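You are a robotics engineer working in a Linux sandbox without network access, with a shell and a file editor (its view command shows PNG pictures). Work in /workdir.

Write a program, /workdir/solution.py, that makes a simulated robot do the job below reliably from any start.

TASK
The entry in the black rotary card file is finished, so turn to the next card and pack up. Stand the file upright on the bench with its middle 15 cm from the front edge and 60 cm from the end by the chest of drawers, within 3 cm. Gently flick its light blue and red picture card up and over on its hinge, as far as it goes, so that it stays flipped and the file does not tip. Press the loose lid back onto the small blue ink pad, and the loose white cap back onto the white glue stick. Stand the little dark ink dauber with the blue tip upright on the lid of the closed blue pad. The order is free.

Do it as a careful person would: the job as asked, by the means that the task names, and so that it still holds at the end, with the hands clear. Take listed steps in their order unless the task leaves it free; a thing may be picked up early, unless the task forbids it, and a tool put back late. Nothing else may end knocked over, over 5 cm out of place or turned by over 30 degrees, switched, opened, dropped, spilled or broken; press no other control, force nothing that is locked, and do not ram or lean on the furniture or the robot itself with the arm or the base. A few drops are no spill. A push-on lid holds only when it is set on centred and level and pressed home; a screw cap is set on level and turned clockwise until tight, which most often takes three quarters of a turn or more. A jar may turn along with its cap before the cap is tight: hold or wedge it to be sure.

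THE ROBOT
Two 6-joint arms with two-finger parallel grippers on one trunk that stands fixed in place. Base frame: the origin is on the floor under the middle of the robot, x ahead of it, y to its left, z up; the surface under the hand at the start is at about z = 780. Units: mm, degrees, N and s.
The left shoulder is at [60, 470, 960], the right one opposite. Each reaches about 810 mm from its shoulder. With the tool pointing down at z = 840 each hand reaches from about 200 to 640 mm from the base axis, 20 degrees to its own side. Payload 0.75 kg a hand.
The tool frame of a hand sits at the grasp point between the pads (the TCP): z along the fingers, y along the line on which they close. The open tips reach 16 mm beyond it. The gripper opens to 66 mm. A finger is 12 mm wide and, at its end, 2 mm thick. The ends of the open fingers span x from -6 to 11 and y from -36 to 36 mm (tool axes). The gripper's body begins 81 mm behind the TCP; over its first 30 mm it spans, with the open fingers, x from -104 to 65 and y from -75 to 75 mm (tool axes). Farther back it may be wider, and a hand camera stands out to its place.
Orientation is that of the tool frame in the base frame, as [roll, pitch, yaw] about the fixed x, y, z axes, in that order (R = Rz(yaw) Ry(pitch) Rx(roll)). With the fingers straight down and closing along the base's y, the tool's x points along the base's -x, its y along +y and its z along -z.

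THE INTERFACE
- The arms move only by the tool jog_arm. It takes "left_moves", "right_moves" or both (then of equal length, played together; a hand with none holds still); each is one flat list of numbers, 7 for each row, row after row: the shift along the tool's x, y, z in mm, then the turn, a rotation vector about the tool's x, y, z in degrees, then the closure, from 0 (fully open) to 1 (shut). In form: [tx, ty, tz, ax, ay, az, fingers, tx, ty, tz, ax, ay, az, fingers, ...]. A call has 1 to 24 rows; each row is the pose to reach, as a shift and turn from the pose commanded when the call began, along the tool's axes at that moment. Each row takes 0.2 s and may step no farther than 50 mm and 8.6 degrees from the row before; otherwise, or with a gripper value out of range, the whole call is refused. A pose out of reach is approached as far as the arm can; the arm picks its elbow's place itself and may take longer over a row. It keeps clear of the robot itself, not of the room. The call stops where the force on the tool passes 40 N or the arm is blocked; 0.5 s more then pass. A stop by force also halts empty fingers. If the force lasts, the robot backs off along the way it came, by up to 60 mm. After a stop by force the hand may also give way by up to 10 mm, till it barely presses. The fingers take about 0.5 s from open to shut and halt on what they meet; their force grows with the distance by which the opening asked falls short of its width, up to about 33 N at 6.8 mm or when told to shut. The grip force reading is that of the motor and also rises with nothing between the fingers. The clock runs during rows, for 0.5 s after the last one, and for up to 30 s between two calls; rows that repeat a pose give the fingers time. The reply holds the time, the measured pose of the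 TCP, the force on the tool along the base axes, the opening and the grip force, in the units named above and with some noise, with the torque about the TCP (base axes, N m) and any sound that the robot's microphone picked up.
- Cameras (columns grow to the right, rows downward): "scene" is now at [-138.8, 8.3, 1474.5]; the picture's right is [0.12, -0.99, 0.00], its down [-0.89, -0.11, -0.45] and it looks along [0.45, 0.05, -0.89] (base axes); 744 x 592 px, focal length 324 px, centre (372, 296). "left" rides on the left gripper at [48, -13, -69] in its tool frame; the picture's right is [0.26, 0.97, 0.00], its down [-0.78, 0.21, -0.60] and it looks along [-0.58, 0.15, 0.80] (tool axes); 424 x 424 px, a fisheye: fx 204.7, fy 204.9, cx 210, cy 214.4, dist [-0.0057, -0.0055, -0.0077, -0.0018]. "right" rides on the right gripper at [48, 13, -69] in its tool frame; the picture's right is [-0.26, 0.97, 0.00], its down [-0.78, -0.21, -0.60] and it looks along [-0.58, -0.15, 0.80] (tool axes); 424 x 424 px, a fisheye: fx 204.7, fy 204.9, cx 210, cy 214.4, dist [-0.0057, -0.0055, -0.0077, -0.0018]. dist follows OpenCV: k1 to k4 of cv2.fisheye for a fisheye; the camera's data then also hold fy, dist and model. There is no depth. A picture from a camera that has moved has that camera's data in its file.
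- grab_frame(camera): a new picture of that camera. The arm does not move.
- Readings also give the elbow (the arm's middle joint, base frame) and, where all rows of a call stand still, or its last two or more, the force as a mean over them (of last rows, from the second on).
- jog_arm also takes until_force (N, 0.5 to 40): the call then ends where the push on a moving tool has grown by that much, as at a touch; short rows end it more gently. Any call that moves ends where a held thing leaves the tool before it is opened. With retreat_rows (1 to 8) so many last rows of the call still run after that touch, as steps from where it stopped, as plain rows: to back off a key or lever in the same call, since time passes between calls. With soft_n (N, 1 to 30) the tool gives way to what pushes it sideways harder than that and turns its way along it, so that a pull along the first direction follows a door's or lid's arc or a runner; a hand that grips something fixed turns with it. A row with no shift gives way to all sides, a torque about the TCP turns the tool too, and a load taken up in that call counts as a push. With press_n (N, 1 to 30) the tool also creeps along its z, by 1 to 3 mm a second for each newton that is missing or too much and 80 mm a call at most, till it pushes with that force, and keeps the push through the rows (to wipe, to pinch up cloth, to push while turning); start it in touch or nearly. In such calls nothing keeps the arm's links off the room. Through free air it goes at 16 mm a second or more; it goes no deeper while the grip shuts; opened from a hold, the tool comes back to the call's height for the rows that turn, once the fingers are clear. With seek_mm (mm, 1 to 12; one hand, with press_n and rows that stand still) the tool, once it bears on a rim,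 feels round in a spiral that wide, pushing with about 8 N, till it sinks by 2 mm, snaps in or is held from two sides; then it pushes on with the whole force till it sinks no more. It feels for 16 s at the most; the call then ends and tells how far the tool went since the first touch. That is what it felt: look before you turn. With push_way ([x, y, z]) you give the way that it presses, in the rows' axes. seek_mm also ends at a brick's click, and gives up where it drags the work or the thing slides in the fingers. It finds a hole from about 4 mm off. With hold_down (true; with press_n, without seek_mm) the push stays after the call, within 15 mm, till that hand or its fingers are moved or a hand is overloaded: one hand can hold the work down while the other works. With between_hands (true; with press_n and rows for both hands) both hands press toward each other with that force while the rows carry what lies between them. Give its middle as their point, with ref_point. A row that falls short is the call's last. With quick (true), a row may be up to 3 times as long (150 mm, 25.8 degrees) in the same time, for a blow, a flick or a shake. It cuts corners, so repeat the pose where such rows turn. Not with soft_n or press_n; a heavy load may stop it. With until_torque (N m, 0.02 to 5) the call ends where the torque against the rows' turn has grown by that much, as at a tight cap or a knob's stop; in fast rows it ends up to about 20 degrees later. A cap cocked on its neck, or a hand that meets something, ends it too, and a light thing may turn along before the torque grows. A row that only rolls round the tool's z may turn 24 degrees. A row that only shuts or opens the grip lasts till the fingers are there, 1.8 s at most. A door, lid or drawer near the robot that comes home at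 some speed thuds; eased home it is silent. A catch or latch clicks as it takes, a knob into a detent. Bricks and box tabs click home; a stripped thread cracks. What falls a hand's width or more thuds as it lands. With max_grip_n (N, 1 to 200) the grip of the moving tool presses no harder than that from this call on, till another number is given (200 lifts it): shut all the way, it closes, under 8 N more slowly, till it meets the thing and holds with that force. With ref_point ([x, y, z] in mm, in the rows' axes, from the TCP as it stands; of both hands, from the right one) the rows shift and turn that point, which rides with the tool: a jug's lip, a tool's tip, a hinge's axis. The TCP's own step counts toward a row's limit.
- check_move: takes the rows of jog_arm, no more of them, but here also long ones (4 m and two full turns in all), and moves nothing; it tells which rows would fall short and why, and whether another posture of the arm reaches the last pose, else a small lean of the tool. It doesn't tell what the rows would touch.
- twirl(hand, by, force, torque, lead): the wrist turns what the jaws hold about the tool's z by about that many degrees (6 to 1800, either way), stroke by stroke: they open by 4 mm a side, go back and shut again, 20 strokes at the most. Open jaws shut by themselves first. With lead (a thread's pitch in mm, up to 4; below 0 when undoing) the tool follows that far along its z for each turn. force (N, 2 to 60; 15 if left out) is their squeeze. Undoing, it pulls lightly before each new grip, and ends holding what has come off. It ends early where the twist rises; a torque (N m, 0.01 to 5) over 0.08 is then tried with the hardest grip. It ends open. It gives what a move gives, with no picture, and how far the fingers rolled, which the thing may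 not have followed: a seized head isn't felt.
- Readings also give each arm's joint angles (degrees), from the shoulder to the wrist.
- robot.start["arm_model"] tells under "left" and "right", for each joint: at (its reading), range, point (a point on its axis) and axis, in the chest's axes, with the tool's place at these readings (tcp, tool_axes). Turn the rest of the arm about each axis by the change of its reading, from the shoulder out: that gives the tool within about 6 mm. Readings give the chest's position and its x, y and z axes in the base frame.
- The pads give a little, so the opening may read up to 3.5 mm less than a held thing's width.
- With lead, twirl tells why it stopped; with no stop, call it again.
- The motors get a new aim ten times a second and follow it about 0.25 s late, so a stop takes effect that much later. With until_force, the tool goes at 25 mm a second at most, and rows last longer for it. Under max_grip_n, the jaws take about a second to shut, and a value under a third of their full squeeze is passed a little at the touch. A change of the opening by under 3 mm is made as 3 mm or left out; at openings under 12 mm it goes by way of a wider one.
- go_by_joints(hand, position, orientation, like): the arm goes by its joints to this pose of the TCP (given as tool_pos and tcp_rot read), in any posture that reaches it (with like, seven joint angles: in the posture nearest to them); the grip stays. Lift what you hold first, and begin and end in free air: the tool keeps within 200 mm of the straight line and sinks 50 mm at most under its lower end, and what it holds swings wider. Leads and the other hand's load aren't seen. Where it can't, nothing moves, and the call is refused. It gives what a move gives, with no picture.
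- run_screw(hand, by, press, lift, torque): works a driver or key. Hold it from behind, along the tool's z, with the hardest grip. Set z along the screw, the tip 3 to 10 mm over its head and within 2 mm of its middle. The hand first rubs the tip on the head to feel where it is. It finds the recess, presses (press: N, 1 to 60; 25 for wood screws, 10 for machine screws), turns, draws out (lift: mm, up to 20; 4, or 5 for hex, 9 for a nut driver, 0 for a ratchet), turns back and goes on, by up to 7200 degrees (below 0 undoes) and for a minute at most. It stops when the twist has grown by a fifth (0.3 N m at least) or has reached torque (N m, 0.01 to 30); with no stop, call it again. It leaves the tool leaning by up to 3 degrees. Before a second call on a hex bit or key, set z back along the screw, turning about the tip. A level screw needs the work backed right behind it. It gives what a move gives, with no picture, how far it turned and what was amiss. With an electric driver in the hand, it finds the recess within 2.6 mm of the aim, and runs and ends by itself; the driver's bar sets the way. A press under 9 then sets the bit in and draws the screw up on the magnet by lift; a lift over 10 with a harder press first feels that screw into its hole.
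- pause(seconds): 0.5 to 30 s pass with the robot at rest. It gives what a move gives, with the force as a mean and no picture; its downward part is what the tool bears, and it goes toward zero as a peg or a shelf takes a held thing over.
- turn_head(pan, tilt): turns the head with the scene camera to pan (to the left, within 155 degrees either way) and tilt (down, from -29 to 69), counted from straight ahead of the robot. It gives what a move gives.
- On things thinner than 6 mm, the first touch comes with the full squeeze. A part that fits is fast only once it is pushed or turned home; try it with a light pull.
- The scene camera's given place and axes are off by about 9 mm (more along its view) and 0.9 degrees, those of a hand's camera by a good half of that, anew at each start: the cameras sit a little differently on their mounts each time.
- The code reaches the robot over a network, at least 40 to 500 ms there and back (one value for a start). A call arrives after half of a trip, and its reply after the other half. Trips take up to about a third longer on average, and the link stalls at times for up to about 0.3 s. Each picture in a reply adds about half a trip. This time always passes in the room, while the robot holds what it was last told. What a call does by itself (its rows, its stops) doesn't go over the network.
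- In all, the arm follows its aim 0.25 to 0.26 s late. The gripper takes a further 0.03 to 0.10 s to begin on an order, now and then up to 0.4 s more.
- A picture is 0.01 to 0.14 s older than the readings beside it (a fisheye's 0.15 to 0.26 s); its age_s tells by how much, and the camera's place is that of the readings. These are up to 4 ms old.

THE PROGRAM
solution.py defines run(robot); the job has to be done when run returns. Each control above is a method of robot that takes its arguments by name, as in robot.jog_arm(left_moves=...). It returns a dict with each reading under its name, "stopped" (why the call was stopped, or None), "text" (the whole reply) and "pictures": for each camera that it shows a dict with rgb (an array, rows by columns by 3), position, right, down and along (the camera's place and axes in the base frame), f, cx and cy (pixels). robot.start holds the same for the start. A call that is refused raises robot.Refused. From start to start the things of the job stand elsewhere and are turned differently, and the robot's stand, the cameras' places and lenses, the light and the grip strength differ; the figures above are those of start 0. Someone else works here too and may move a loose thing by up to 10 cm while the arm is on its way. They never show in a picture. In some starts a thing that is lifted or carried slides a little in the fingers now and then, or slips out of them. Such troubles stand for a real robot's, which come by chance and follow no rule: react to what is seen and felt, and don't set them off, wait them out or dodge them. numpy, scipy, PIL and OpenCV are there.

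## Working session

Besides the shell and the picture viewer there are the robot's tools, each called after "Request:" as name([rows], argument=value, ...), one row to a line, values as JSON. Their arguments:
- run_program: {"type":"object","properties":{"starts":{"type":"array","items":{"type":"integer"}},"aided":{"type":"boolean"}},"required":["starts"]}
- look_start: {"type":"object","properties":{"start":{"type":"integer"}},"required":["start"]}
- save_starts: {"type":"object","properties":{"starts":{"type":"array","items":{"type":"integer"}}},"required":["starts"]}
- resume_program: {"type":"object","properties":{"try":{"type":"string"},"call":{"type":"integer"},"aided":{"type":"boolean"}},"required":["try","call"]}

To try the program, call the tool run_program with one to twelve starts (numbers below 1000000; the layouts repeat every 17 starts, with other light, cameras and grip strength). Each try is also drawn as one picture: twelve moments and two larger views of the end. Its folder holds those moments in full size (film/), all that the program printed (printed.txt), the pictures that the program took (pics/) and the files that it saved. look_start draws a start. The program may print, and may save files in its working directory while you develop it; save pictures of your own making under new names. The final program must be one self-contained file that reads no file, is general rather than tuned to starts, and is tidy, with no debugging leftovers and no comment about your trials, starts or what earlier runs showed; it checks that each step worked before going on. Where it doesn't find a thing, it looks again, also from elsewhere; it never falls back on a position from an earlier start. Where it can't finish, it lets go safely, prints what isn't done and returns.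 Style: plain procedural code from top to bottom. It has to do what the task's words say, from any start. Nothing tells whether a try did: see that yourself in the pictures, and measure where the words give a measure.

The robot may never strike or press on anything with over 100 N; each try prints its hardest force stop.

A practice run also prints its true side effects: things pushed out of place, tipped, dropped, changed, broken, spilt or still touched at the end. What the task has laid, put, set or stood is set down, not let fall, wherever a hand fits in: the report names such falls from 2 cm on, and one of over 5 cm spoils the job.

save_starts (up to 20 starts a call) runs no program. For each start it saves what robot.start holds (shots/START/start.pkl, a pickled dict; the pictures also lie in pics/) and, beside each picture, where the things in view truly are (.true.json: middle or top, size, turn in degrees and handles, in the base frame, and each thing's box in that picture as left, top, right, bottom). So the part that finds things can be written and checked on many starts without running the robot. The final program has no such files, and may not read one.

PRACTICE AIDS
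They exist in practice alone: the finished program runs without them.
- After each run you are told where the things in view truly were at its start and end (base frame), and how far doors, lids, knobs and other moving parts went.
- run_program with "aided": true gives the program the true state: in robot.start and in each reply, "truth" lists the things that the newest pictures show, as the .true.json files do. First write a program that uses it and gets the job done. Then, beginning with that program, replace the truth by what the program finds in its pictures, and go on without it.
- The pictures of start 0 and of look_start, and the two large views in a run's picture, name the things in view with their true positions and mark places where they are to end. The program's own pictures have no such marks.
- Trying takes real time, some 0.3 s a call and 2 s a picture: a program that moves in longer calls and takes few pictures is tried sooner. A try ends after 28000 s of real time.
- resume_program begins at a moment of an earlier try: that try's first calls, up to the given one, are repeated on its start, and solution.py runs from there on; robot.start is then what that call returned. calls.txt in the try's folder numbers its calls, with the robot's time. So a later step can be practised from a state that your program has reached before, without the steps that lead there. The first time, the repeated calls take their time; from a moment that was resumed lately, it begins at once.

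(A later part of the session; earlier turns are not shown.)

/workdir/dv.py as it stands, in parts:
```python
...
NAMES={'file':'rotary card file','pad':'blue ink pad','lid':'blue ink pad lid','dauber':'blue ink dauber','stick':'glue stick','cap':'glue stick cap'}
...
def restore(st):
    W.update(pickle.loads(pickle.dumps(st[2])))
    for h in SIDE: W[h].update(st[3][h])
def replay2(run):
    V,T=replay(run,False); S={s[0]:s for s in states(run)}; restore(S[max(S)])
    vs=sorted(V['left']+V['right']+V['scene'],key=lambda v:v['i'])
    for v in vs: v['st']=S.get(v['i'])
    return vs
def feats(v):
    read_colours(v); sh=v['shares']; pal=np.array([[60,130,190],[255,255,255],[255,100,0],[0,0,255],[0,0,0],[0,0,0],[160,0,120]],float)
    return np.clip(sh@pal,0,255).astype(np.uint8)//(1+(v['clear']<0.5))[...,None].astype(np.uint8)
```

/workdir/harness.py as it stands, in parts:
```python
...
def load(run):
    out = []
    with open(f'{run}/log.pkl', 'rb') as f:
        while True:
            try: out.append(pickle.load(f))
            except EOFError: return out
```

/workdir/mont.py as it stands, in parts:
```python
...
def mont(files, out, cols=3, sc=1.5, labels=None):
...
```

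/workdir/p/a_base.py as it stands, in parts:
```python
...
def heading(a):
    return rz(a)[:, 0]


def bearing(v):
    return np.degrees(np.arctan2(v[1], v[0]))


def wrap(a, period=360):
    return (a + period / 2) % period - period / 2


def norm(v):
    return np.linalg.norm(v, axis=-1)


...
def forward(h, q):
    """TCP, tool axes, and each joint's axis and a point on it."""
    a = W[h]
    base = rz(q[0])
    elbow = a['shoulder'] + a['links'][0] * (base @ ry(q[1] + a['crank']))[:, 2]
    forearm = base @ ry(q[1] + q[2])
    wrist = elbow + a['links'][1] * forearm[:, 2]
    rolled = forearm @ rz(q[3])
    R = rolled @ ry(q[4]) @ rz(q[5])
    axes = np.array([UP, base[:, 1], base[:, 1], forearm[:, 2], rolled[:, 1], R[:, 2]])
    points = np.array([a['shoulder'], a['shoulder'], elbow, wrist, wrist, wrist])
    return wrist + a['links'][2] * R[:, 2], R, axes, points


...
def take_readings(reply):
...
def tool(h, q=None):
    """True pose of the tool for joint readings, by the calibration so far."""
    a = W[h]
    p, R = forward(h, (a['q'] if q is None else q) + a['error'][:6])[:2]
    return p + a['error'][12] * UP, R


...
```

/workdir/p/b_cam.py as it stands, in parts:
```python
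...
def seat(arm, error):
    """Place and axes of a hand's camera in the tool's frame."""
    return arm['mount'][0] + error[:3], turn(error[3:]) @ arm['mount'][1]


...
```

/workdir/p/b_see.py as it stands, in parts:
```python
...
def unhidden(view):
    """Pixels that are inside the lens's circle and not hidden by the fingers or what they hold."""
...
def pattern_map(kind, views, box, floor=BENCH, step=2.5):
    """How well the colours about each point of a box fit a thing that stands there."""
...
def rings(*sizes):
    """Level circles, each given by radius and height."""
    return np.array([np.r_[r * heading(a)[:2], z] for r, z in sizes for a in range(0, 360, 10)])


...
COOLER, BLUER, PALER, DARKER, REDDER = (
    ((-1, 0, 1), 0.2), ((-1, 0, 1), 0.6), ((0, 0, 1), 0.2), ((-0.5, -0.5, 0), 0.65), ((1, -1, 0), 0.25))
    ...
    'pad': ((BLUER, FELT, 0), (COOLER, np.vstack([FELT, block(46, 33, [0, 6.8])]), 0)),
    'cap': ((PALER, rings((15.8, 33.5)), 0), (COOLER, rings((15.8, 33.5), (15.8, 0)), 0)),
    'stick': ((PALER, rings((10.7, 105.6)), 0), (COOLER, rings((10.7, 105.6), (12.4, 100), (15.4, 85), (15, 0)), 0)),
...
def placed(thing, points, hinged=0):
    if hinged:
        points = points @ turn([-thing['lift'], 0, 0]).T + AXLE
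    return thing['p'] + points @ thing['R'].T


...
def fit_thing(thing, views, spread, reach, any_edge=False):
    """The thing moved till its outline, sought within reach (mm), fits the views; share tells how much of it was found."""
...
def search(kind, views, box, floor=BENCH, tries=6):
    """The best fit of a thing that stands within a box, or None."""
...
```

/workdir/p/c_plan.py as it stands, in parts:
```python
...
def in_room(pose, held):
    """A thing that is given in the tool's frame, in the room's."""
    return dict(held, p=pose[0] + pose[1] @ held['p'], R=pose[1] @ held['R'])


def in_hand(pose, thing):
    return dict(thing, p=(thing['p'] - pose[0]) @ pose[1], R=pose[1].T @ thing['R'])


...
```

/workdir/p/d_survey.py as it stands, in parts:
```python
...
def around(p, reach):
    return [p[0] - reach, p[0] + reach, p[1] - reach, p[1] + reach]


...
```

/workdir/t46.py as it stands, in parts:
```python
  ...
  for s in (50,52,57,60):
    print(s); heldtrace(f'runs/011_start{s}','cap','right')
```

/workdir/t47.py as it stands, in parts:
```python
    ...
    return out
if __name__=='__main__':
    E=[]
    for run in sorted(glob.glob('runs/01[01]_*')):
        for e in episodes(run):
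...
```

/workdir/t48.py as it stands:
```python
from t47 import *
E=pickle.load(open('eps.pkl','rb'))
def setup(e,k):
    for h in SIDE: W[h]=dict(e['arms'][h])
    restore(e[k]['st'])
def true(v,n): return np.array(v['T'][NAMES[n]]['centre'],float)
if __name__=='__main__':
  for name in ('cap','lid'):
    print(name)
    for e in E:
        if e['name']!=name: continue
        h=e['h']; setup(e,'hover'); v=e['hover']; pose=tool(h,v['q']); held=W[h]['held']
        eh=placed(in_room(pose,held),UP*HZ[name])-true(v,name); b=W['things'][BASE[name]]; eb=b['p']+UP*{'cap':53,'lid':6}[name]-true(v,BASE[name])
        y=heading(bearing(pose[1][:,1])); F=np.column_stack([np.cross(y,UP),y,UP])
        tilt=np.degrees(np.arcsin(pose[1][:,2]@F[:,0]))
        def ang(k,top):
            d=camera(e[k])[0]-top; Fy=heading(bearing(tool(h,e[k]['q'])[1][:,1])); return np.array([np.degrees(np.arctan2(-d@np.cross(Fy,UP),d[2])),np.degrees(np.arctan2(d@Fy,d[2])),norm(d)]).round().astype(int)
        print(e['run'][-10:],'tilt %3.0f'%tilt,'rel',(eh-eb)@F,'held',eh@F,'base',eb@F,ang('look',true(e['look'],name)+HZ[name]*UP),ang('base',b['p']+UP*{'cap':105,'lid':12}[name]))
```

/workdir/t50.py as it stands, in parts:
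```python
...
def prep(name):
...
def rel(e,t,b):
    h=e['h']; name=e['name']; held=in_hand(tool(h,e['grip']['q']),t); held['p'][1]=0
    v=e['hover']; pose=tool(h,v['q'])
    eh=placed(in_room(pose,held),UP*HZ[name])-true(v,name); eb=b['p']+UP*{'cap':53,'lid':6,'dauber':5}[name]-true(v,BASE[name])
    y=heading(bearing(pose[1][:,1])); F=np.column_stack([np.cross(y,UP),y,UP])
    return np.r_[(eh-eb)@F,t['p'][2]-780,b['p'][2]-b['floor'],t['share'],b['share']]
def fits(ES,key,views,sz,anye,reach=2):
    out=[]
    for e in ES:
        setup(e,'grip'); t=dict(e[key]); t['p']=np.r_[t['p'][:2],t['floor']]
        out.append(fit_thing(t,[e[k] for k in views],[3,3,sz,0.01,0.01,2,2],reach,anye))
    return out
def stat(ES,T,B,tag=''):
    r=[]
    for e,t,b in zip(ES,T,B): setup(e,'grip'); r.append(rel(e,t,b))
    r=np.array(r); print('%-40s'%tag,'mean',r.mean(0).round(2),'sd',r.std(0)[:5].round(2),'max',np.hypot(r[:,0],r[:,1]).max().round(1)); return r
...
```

View /workdir/v/a.png

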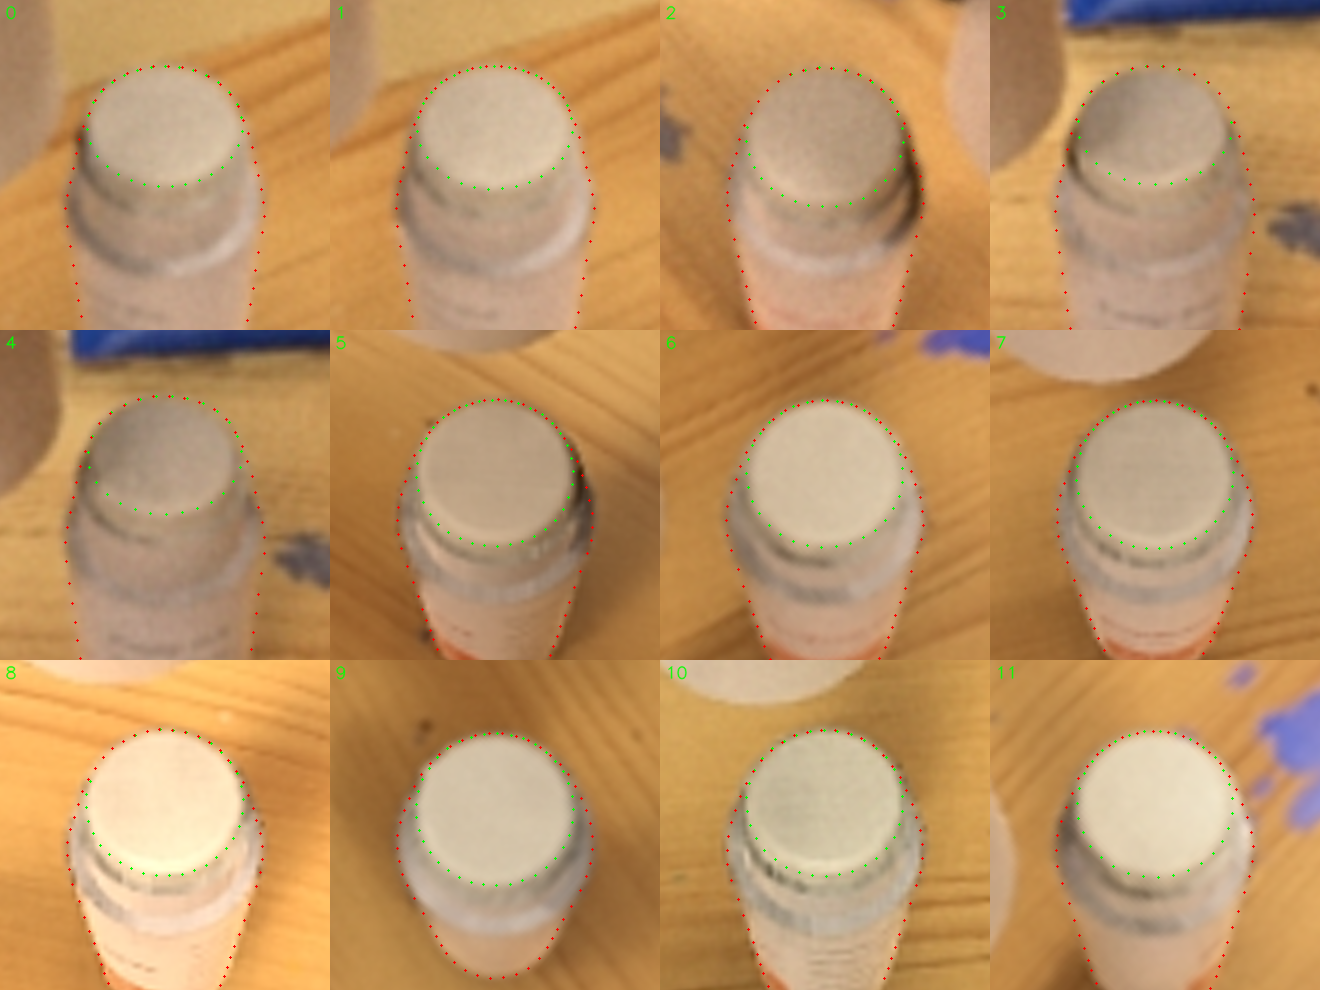

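```bash
cd /workdir; cat > t52.py <<'E'
from t47 import *
def descents(run,name):
    vs=replay2(run); L=load(run); out=[]
    for k,v in enumerate(vs):
        if not v['st'] or v['hand']=='scene': continue
        h=v['hand']; held=v['st'][3][h]['held']
        if not held or held['name']!=name or BASE[name] not in v['st'][2]['things']: continue
        restore(v['st']); b=W['things'][BASE[name]]; take_readings(L[v['i']-1][2]); 
        if norm((in_room(tool(h),held)['p']-b['p'])[:2])>8: continue
        s=''
        y=heading(bearing(tool(h)[1][:,1])); F=np.column_stack([np.cross(y,UP),y,UP])
        for n,kw,x in L[v['i']+1:vs[k+1]['i']]:
            take_readings(x); t=in_room(tool(h),held); d=(t['p']-b['p']-UP*STACKS[name][1])@F
            if d[2]>STACKS[name][2]+8 and 'z' in s[-200:] and s.count('|')>4: break
            s+='%.1f,%.1f z%.1f f%d%s|'%(*d,x[h+'_force'][2],' SNAP' if 'snap' in x.get('heard','') else '')
            if 'SNAP' in s: break
        print(run[-10:],v['i'],s)
if __name__=='__main__':
    for s in (50,52,57,60,58,61): descents(f'runs/011_start{s}','cap')
E
python t52.py
```

```text
11_start50 93 -0.2,-0.4 z20.6 f2|-0.3,0.8 z20.2 f-3|-1.3,-0.8 z20.4 f-5|0.5,0.4 z21.4 f0|-0.0,0.8 z11.7 f3|2.9,0.1 z10.3 f4|4.3,0.9 z10.2 f6|
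11_start50 105 -0.0,-0.6 z21.8 f1|-0.2,-0.6 z11.3 f2|1.5,0.3 z10.0 f3|3.7,0.4 z9.6 f4|-0.7,-0.3 z31.7 f-7|
11_start50 114 -0.8,-0.8 z21.7 f2|0.5,-0.5 z21.9 f-1|-0.3,0.0 z11.8 f1|1.6,0.3 z10.2 f5|4.6,0.5 z10.0 f5|
11_start50 142 -0.1,-0.4 z21.7 f2|0.1,-0.5 z10.9 f-1|2.0,1.1 z9.8 f3|0.3,0.6 z0.6 f0|0.2,0.4 z0.4 f8|-1.7,0.7 z-0.9 f9 SNAP|
11_start52 97 1.1,-0.1 z21.7 f4|-0.4,0.3 z18.6 f0|-0.3,0.4 z20.7 f-4|1.0,0.5 z24.4 f0|-1.5,-0.4 z20.2 f-2|0.3,0.6 z21.2 f1|-2.2,0.3 z12.4 f-2|1.0,-0.6 z9.8 f1|3.6,1.3 z9.1 f8|
11_start52 111 -0.8,-0.1 z21.6 f0|-0.5,-0.4 z11.1 f2|1.5,-0.2 z9.5 f5|4.2,0.5 z9.0 f4|0.2,0.2 z31.2 f-4|
11_start52 120 -0.7,-0.2 z21.6 f2|-0.3,-0.2 z11.5 f-2|1.0,-0.1 z9.5 f4|3.7,-0.3 z9.0 f5|-0.1,-0.1 z33.2 f-2|-56.5,-3.9 z-37.7 f-3|-56.5,-2.5 z-38.1 f-1|-56.8,-2.0 z-74.5 f0|-57.0,-1.8 z-81.8 f1|-57.3,-2.2 z-88.7 f0|-57.5,-2.7 z-88.5 f-3|-57.0,-1.8 z-88.3 f0|-56.6,-1.6 z-47.7 f-2|-55.4,-4.0 z-64.0 f-1|
11_start52 147 -1.4,0.9 z20.1 f-5|0.5,0.2 z21.6 f-1|0.6,0.2 z12.1 f2|0.1,0.5 z7.5 f2|-0.5,0.3 z1.3 f0|-1.3,-0.5 z1.1 f5|-0.9,0.2 z-0.4 f8 SNAP|
11_start57 139 -0.1,1.7 z20.7 f1|1.5,1.4 z21.0 f-4|0.1,1.1 z21.5 f-3|1.3,0.5 z23.0 f0|0.7,1.5 z23.6 f-2|0.4,1.0 z20.8 f-2|-0.1,0.5 z11.9 f1|2.1,-0.3 z10.3 f9|3.7,-1.0 z10.0 f9|
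11_start57 153 -0.7,0.4 z21.5 f0|-0.7,1.0 z11.5 f0|0.8,-0.0 z9.6 f5|3.4,-0.7 z9.4 f12|0.2,-0.0 z33.7 f-3|
11_start57 162 0.0,0.8 z22.0 f-3|0.2,0.7 z22.2 f0|0.3,-0.9 z22.4 f1|-0.1,-0.5 z22.2 f0|-0.5,-0.4 z20.6 f-3|0.8,0.5 z20.7 f-1|-1.0,0.1 z11.2 f0|2.7,-0.2 z9.3 f9|3.9,0.3 z9.2 f11|
11_start57 195 -0.1,-0.3 z24.0 f2|-1.0,0.8 z19.9 f1|-0.2,-0.5 z21.5 f1|-1.3,0.7 z11.2 f-3|1.9,-0.7 z10.0 f9|3.7,-1.3 z9.5 f11|
11_start57 206 -0.4,0.7 z20.4 f2|-0.3,-0.2 z22.5 f-5|-0.9,0.8 z21.7 f-3|-0.0,-0.2 z21.1 f-1|-0.1,0.3 z10.6 f2|0.1,0.3 z6.4 f1|0.4,-0.0 z1.1 f1|0.3,0.1 z0.6 f12|-0.5,0.1 z-0.4 f11 SNAP|
11_start60 107 -0.9,-0.4 z22.0 f2|1.3,-0.6 z20.7 f2|0.0,-0.7 z21.0 f-1|0.0,-0.8 z22.3 f1|-1.0,-1.2 z21.2 f-4|0.2,-0.7 z20.5 f-2|-0.8,-0.3 z13.1 f-3|2.5,-1.1 z10.9 f7|
11_start60 120 -0.8,-0.0 z23.8 f0|-0.6,0.0 z23.2 f-4|0.4,-0.1 z22.0 f0|1.6,-0.1 z13.3 f2|2.9,-0.6 z11.1 f4|
11_start60 130 1.4,-0.3 z22.0 f3|-0.2,-1.3 z20.9 f-1|-0.5,-0.0 z20.8 f0|-1.0,-0.1 z20.2 f-4|0.3,0.1 z21.2 f-2|1.8,-0.3 z14.0 f0|2.7,-0.7 z11.0 f4|
11_start60 166 0.6,-1.0 z21.2 f1|-0.5,-0.1 z19.5 f0|0.2,-0.5 z22.3 f0|-1.4,0.0 z21.6 f0|-0.5,-0.2 z21.9 f0|-0.6,-0.1 z11.5 f-2|2.1,-0.7 z10.9 f6|
11_start60 178 -0.0,-0.6 z21.7 f0|1.0,0.3 z11.3 f3|2.5,-0.6 z10.8 f3|5.5,-0.8 z10.8 f6|-0.9,2.6 z30.4 f-5|
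11_start60 187 0.7,-1.5 z22.3 f-3|-0.0,-0.4 z18.6 f1|1.6,-0.4 z24.1 f1|0.9,-0.8 z23.0 f-1|0.0,-0.2 z21.2 f-2|-1.0,-0.6 z11.8 f1|0.7,-0.4 z10.4 f6|2.9,-0.5 z10.3 f2|
11_start60 280 -0.9,-0.7 z23.2 f0|0.5,-0.8 z23.8 f-3|0.2,0.6 z21.2 f0|0.6,0.4 z20.3 f-1|-0.3,-0.5 z20.8 f-1|-1.1,-0.1 z20.0 f1|0.6,0.1 z16.9 f1|
11_start60 292 -1.4,-0.5 z21.7 f-1|0.2,1.1 z21.8 f0|-0.5,0.3 z19.5 f0|1.4,0.2 z24.7 f2|-0.2,-0.1 z21.6 f0|1.4,-0.2 z16.7 f0|2.8,-0.6 z10.5 f4|4.6,-0.7 z10.6 f11|
11_start60 305 -0.3,-0.9 z22.0 f-2|-1.0,-0.3 z22.4 f-4|0.6,-0.6 z19.7 f-3|0.9,-0.1 z22.0 f1|-0.8,0.3 z21.6 f-4|0.4,0.9 z16.6 f0|0.1,-0.5 z6.8 f2|-0.0,0.1 z2.8 f-1|-1.5,-0.1 z1.9 f6|-2.4,-0.0 z0.6 f11|-3.0,0.3 z0.3 f14|-2.0,-0.3 z-0.0 f21|-1.3,-0.1 z-1.0 f25 SNAP|
11_start58 96 0.3,0.4 z22.7 f0|0.2,-0.9 z21.9 f0|0.1,-0.8 z21.7 f-3|-1.2,0.3 z11.4 f-3|1.0,1.0 z10.5 f3|3.9,0.8 z9.2 f2|
11_start58 107 0.3,0.0 z22.1 f3|-0.2,-0.4 z12.7 f0|1.2,0.9 z9.9 f0|4.5,0.5 z9.5 f6|0.2,1.3 z31.6 f-3|
11_start58 116 0.1,-0.2 z22.4 f2|-0.5,-0.5 z22.3 f-2|-0.6,-0.4 z21.1 f-4|-0.1,-0.0 z11.7 f0|1.9,0.6 z8.5 f6|0.1,0.1 z0.5 f3|-0.4,0.1 z-0.3 f6|-0.5,0.1 z-1.5 f13 SNAP|
11_start61 101 -0.5,0.3 z20.8 f0|-0.8,0.4 z21.4 f-3|0.2,0.5 z21.5 f-2|2.0,-0.5 z12.0 f3|2.4,-0.6 z9.9 f5|1.9,-0.3 z1.8 f5|-0.0,0.1 z1.3 f6|-0.6,0.2 z0.5 f13|-1.4,0.2 z-1.7 f19 SNAP|
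```

```bash
cd /workdir; cat > t53.py <<'E'
from t47 import *
rows=[]
for run in sorted(glob.glob('runs/01[01]_*')):
    vs=replay2(run); L=load(run); name='cap'
    for k,v in enumerate(vs):
        if not v['st'] or v['hand']=='scene': continue
        h=v['hand']; held=v['st'][3][h]['held']
        if not held or held['name']!=name or BASE[name] not in v['st'][2]['things']: continue
        restore(v['st']); b=W['things'][BASE[name]]; take_readings(L[v['i']-1][2]); 
        if norm((in_room(tool(h),held)['p']-b['p'])[:2])>8: continue
        y=heading(bearing(tool(h)[1][:,1])); F=np.column_stack([np.cross(y,UP),y,UP])
        T=v['T']; c=np.array(T[NAMES[name]]['centre'],float); tb=np.array(T[NAMES['stick']]['centre'],float)
        pose=tool(h,v['q']); relc=(placed(in_room(pose,held),UP*17)-c-(b['p']+53*UP-tb))@F
        tr=[]
        for n,kw,x in L[v['i']+1:vs[k+1]['i']]:
            take_readings(x); t=in_room(tool(h),held); tr.append((t['p']-b['p']-UP*88.5)@F-relc)
        tr=np.array(tr); j=np.flatnonzero(tr[:,2]<15)
        if len(j) and j[0]+1<len(tr):
            j=j[0]; print(run[-10:],'OK ' if tr[j:j+3,2].min()<5 else 'bad','true',tr[j],tr[j+1],'rel',relc[:2],'tilt',T[NAMES['cap']]['tilt'],'radial %d'%wrap(bearing(pose[0]-W[h]['shoulder'])-bearing(F[:,0])))
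E
python t53.py
```

```text
10_start29 OK  true [-2.9 -0.6 12.6] [-0.8  0.2 11.8] rel [ 1.9  0.2] tilt 1 radial 0
10_start30 bad true [-3.5 -0.1 12.6] [-0.9  0.0 11.3] rel [ 1.8  0.1] tilt 0 radial 3
10_start30 OK  true [-2.1 -0.1 12.8] [ 0.6 -0.0 10.9] rel [ 1.6 -0.2] tilt 0 radial 3
10_start31 OK  true [-0.7 -0.2 11.8] [ 0.6 -0.1  7.1] rel [-0.9 -0.4] tilt 0 radial 20
10_start33 bad true [-2.7 -0.2 12.9] [-0.0  0.4 11.7] rel [ 1.4  0.0] tilt 0 radial 18
10_start33 OK  true [-1.2 -0.3 12.5] [  1.4   2.0  12.0] rel [-0.2 -0.5] tilt 0 radial 2
10_start34 OK  true [-1.6 -0.8 12.0] [-2.3 -0.5  4.9] rel [ 1.2  0.4] tilt 0 radial 6
10_start35 OK  true [-0.5  0.6 12.6] [-0.1  0.8  7.6] rel [ 0.5 -0.6] tilt 1 radial 8
10_start36 OK  true [-1.3  0.6 10.6] [-1.6  0.2  5.6] rel [ 1.0 -0.2] tilt 0 radial -5
10_start37 OK  true [-0.5  0.4 13.6] [-0.2 -0.1  8.6] rel [ 0.0  0.2] tilt 0 radial -7
10_start38 OK  true [ 0.0 -0.5 13.9] [-0.5 -0.2  5.7] rel [ 0.6  0.4] tilt 0 radial 37
10_start39 bad true [-2.6  0.7 11.4] [ 1.3 -0.1 10.8] rel [ 0.7 -0.4] tilt 0 radial -1
10_start39 OK  true [-0.0  0.5 11.7] [ 0.0  0.4  6.5] rel [ 0.1 -0.3] tilt 0 radial -1
10_start40 OK  true [-1.1 -0.1 10.6] [-0.6 -0.8  4.4] rel [-0.2  0.4] tilt 0 radial 4
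10_start49 OK  true [-0.1  0.4 12.5] [ 0.6 -1.2  7.5] rel [-0.5  0.0] tilt 1 radial -89
11_start50 bad true [-2.0 -0.3 12.3] [ 1.0 -0.9 10.8] rel [ 1.9  1.0] tilt 0 radial 18
11_start50 bad true [-2.7 -0.5 12.8] [-1.0  0.4 11.5] rel [ 2.5 -0.1] tilt 1 radial 2
11_start50 bad true [-2.9 -0.1 13.0] [-1.1  0.2 11.3] rel [ 2.7  0.1] tilt 1 radial 2
11_start50 OK  true [-1.2 -1.1 12.0] [  0.8   0.5  10.9] rel [ 1.3  0.6] tilt 0 radial 17
11_start51 bad true [-2.5  1.2 13.4] [-0.7  0.7 11.2] rel [ 1.4 -0.9] tilt 1 radial -7
11_start51 OK  true [-2.3  0.8 13.5] [-0.2  0.8 11.2] rel [ 1.9 -0.6] tilt 1 radial -7
11_start52 bad true [-3.6 -0.3 14.5] [-0.4 -1.2 11.9] rel [ 1.4  0.6] tilt 2 radial 10
11_start52 bad true [-2.3 -0.3 13.7] [-0.2 -0.2 12.1] rel [ 1.8 -0.0] tilt 2 radial -4
11_start52 bad true [-2.4  1.4 13.7] [-1.1  1.4 11.7] rel [ 2.1 -1.5] tilt 2 radial -5
11_start52 OK  true [-0.6 -0.0 13.2] [-1.0  0.3  8.6] rel [ 1.1  0.2] tilt 0 radial 9
11_start53 OK  true [  0.0   0.3  12.3] [ 0.4  0.7  7.9] rel [ 0.6 -0.1] tilt 0 radial -8
11_start54 OK  true [  0.3   0.4  12.6] [ 0.7  0.1  6.7] rel [ 0.0  0.0] tilt 0 radial -8
11_start55 OK  true [-1.4 -0.9 13.6] [-1.0 -0.9  8.2] rel [ 0.8  0.4] tilt 0 radial 35
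11_start56 OK  true [-0.8 -1.4 12.0] [-0.3 -0.7  7.3] rel [ 0.9  0.4] tilt 0 radial -1
11_start57 bad true [-3.1  0.3 12.7] [-0.8 -0.5 11.1] rel [ 3.0  0.2] tilt 0 radial -9
11_start57 bad true [-1.9  0.9 13.2] [-0.4 -0.0 11.4] rel [ 1.3  0.0] tilt 1 radial -9
11_start57 bad true [-2.4  1.2 13.3] [  1.2   0.8  11.4] rel [ 1.4 -1.1] tilt 1 radial -8
11_start57 bad true [-1.5  1.1 11.7] [ 1.6 -0.3 10.5] rel [ 0.3 -0.4] tilt 0 radial -9
11_start57 OK  true [-0.4  0.6 11.4] [-0.2  0.6  7.3] rel [ 0.3 -0.3] tilt 1 radial -9
11_start58 bad true [-2.5  0.5 11.7] [-0.3  1.2 10.8] rel [ 1.3 -0.2] tilt 0 radial 28
11_start58 bad true [-1.5  0.3 14.1] [-0.1  1.6 11.3] rel [ 1.3 -0.7] tilt 2 radial 27
11_start58 OK  true [-2.4  0.5 13.6] [-0.4  1.1 10.4] rel [ 2.3 -0.5] tilt 2 radial 13
11_start59 OK  true [-0.4 -0.8 12.2] [-1.6 -0.2  4.4] rel [ 0.7 -0.0] tilt 0 radial 6
11_start60 bad true [-4.6  1.0 12.6] [-1.3  0.1 10.4] rel [ 3.8 -1.3] tilt 0 radial -9
11_start60 bad true [-1.3  0.7 13.1] [  0.0   0.2  10.9] rel [ 2.9 -0.8] tilt 0 radial 5
11_start60 bad true [-1.6  1.4 14.1] [-0.7  1.0 11.0] rel [ 3.4 -1.7] tilt 0 radial 5
11_start60 bad true [-3.8  1.4 10.8] [-1.0  0.8 10.3] rel [ 3.2 -1.5] tilt 0 radial 5
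11_start60 bad true [-1.4  1.6 10.6] [  0.1   0.7  10.2] rel [ 2.4 -1.3] tilt 0 radial 5
11_start60 bad true [-3.2  1.1 11.4] [-1.5  1.3 10.1] rel [ 2.2 -1.8] tilt 2 radial 4
11_start60 bad true [-0.3 -0.1 10.1] [ 1.4 -0.2 10.2] rel [ 3.2 -0.5] tilt 0 radial 4
11_start60 OK  true [-2.9  0.2  6.5] [-3.0  0.8  2.5] rel [ 3.0 -0.7] tilt 2 radial 4
11_start61 OK  true [ 1.3 -0.7 13.1] [ 1.7 -0.8 11.0] rel [ 0.7  0.2] tilt 1 radial 0
```

```bash
cd /workdir; python - <<'E'
def sub(f,a,b,n=1):
    s=open(f).read(); assert s.count(a)>=1,(f,a); open(f,'w').write(s.replace(a,b) if n==0 else s.replace(a,b,n))
sub('p/b_see.py',"'cap': ((PALER, rings((15.8, 33.5)), 0), (COOLER, rings((15.8, 33.5), (15.8, 0)), 0)),","'cap': ((PALER, rings((15.6, 33.3)), 0), (COOLER, rings((15.6, 33.3), (15.6, 0)), 0)),")
E
cat > t54.py <<'E'
from t50 import *
np.set_printoptions(precision=2)
for name in ('cap','lid'):
    ES=prep(name)
    for anye in (0,1):
      for sz in (0.3,1.2):
        T=fits(ES,'t0',['look'],sz,anye,2); B=fits(ES,'b0',['base'],sz,anye,3 if name=='cap' else 1.5); r=stat(ES,T,B,f'{name} any{anye} sz{sz}')
        tl=[]
        for e in ES:
            setup(e,'grip'); R=tool(e['h'],e['grip']['q'])[1]; tl.append(np.degrees(np.arcsin(R[:,2]@np.cross(heading(bearing(R[:,1])),UP))))
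        print('   x vs tilt',np.polyfit(tl,r[:,0],1))
E
python t54.py
cat > t55.py <<'E'
from dv import *
vs=[v for v in replay2('runs/011_start52') if v['st'] and 159<=v['i']<=168]; ims=[]
for v in vs[:3]:
    restore(v['st']); th=W['things']['cap']; ims+=[v['rgb'][...,::-1],feats(v)]
    t=search('cap',[v],around(th['p'],15),th['floor']); print(v['i'],th['p'],th['floor'],t and (t['p'],t['share'],t['rate']),pattern_map('cap',[v],around(th['p'],15),th['floor'])[0].max())
mont(ims,'v/a.png',4,0.8)
E
python t55.py
```

```text
cap any0 sz0.3                           mean [ 0.74 -0.16 -0.17  0.02 -0.00  0.97  0.87] sd [ 1.09  0.54  0.61  0.10  0.02] max 3.9
   x vs tilt [ 0.06 -0.11]
cap any0 sz1.2                           mean [ 0.63 -0.15 -0.01  0.15 -0.04  0.97  0.88] sd [ 0.96  0.54  0.57  0.54  0.27] max 3.4
   x vs tilt [ 0.06 -0.14]
cap any1 sz0.3                           mean [ 0.57 -0.07 -0.21 -0.02 -0.01  0.96  0.89] sd [ 0.61  0.35  0.61  0.09  0.02] max 2.1
   x vs tilt [ 0.04  0.06]
cap any1 sz1.2                           mean [ 0.57 -0.07 -0.22 -0.10 -0.08  0.96  0.89] sd [ 0.61  0.37  0.53  0.51  0.24] max 2.0
   x vs tilt [ 0.04  0.02]
lid any0 sz0.3                           mean [-0.83 -0.11  7.47  0.32  0.03  0.98  0.92] sd [  3.63   1.43  37.97   1.59   0.04] max 19.7
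   x vs tilt [-0.10 -0.55]
lid any0 sz1.2                           mean [-0.80 -0.09  7.14  0.26  0.30  0.99  0.92] sd [  3.68   1.41  38.09   1.71   0.29] max 19.8
   x vs tilt [-0.09 -0.53]
lid any1 sz0.3                           mean [-0.85 -0.10  7.45  0.28  0.01  0.96  0.90] sd [  3.63   1.50  37.95   1.58   0.03] max 19.8
   x vs tilt [-0.10 -0.56]
lid any1 sz1.2                           mean [-0.76 -0.09  6.93 -0.14  0.11  0.96  0.91] sd [  3.67   1.49  38.08   1.73   0.30] max 19.9
   x vs tilt [-0.09 -0.49]
160 [ 510.89 -100.05  868.50] 868.5 (array([512.00, -99.03, 868.31]), np.float64(0.4122137404580153), np.float64(0.4007665910793625)) 0.92114675
162 [ 510.89 -100.05  868.50] 868.5 (array([511.88, -99.02, 868.47]), np.float64(0.6236559139784946), np.float64(0.6236555835537017)) 0.97152
164 [ 510.89 -100.05  868.50] 868.5 (array([517.76, -97.55, 868.52]), np.float64(0.23157894736842105), np.float64(0.198876426652161)) 0.41306323
```

View /workdir/v/a.png

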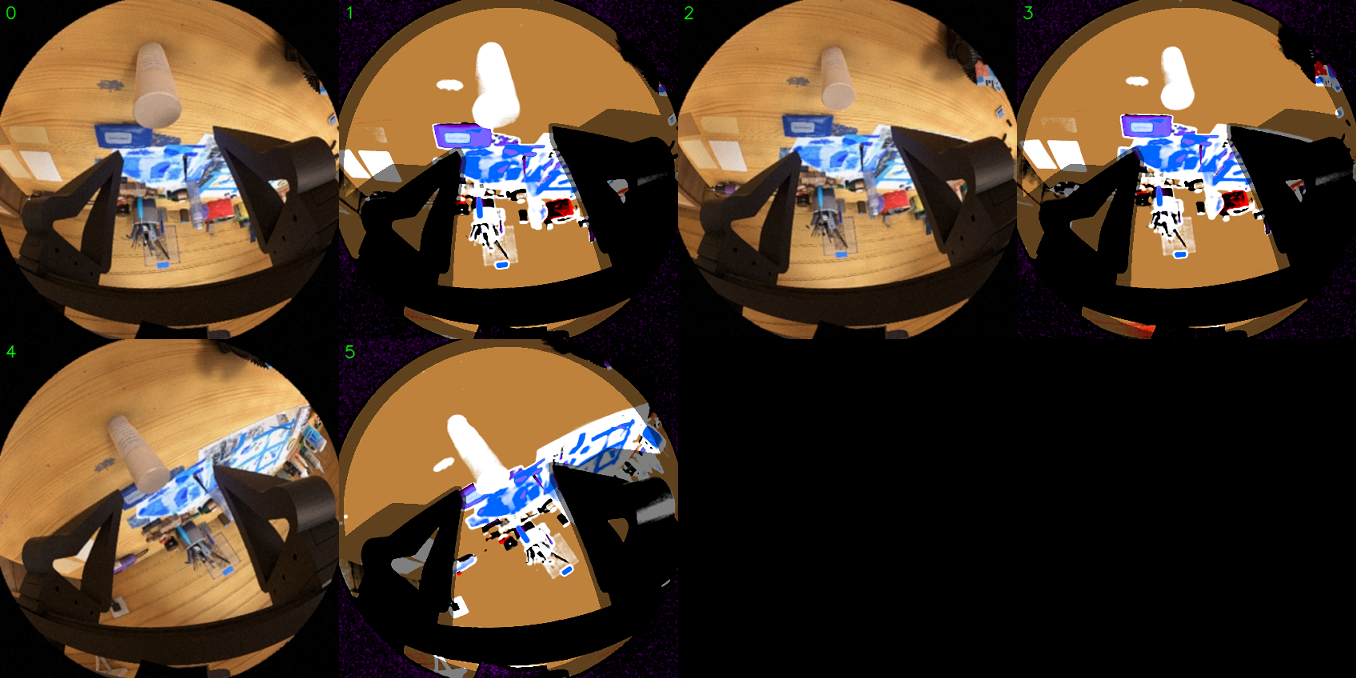

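```bash
cd /workdir; cat > t56.py <<'E'
from t50 import *
np.set_printoptions(precision=2)
ES=prep('cap'); T=fits(ES,'t0',['look'],1.2,1,2); B=fits(ES,'b0',['base'],1.2,1,3); rows=[]
for e,t,b in zip(ES,T,B):
    setup(e,'grip'); h=e['h']; g=tool(h,e['grip']['q']); y=heading(bearing(g[1][:,1])); F=np.column_stack([np.cross(y,UP),y,UP]); tl=np.degrees(np.arcsin(g[1][:,2]@F[:,0]))
    shift=(true(e['grip'],'cap')-true(e['above'],'cap'))@F
    held=in_hand(g,t); held['p'][1]=0; out=[tl,shift[0],rel(e,t,b)[0]]
    for k in ('above','grip','lift','hover'):
        v=dict(e[k],pose=seat(W[h],W[h]['error'][6:12])); v['clear']=unhidden(dict(v,held=None))
        ref=in_hand(tool(h,v['q']),t) if k=='above' else held
        f=fit_thing(ref,[v],[2,2,2,.01,.01,.01,1],2,True); d=(g[1]@(f['p']-ref['p']))@F; out+=[d[0],d[2],f['share']]
    rows.append(out)
r=np.array(rows)
print('tilt shift rel | above x z s | grip | lift | hover')
for lo,hi in ((-5,5),(5,18),(18,40)):
    m=(r[:,0]>lo)&(r[:,0]<hi); print(m.sum(),r[m].mean(0)); print('  ',r[m].std(0))
E
python t56.py
```

```text
tilt shift rel | above x z s | grip | lift | hover
7 [-0.03 -0.10  0.01  0.04 -0.04  0.93  0.20 -0.10  0.93  0.23 -0.19  0.91  0.33 -0.40  0.81]
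   [ 0.09  0.80  0.64  0.16  0.43  0.03  0.54  0.45  0.03  0.54  0.56  0.03  0.59  0.44  0.07]
11 [12.05  0.19  0.53 -0.11 -0.17  0.91  0.20  0.13  0.92  0.31  0.11  0.94  0.46 -0.18  0.75]
   [ 0.17  0.42  0.34  0.28  0.44  0.04  0.42  0.46  0.04  0.50  0.55  0.04  0.68  0.49  0.10]
10 [24.04  0.15  1.02 -0.07  0.21  0.92 -0.00  0.58  0.91  0.08  0.45  0.93  0.66 -0.10  0.86]
   [ 0.14  0.37  0.43  0.28  0.24  0.08  0.55  0.39  0.05  0.60  0.43  0.05  0.61  0.38  0.09]
```

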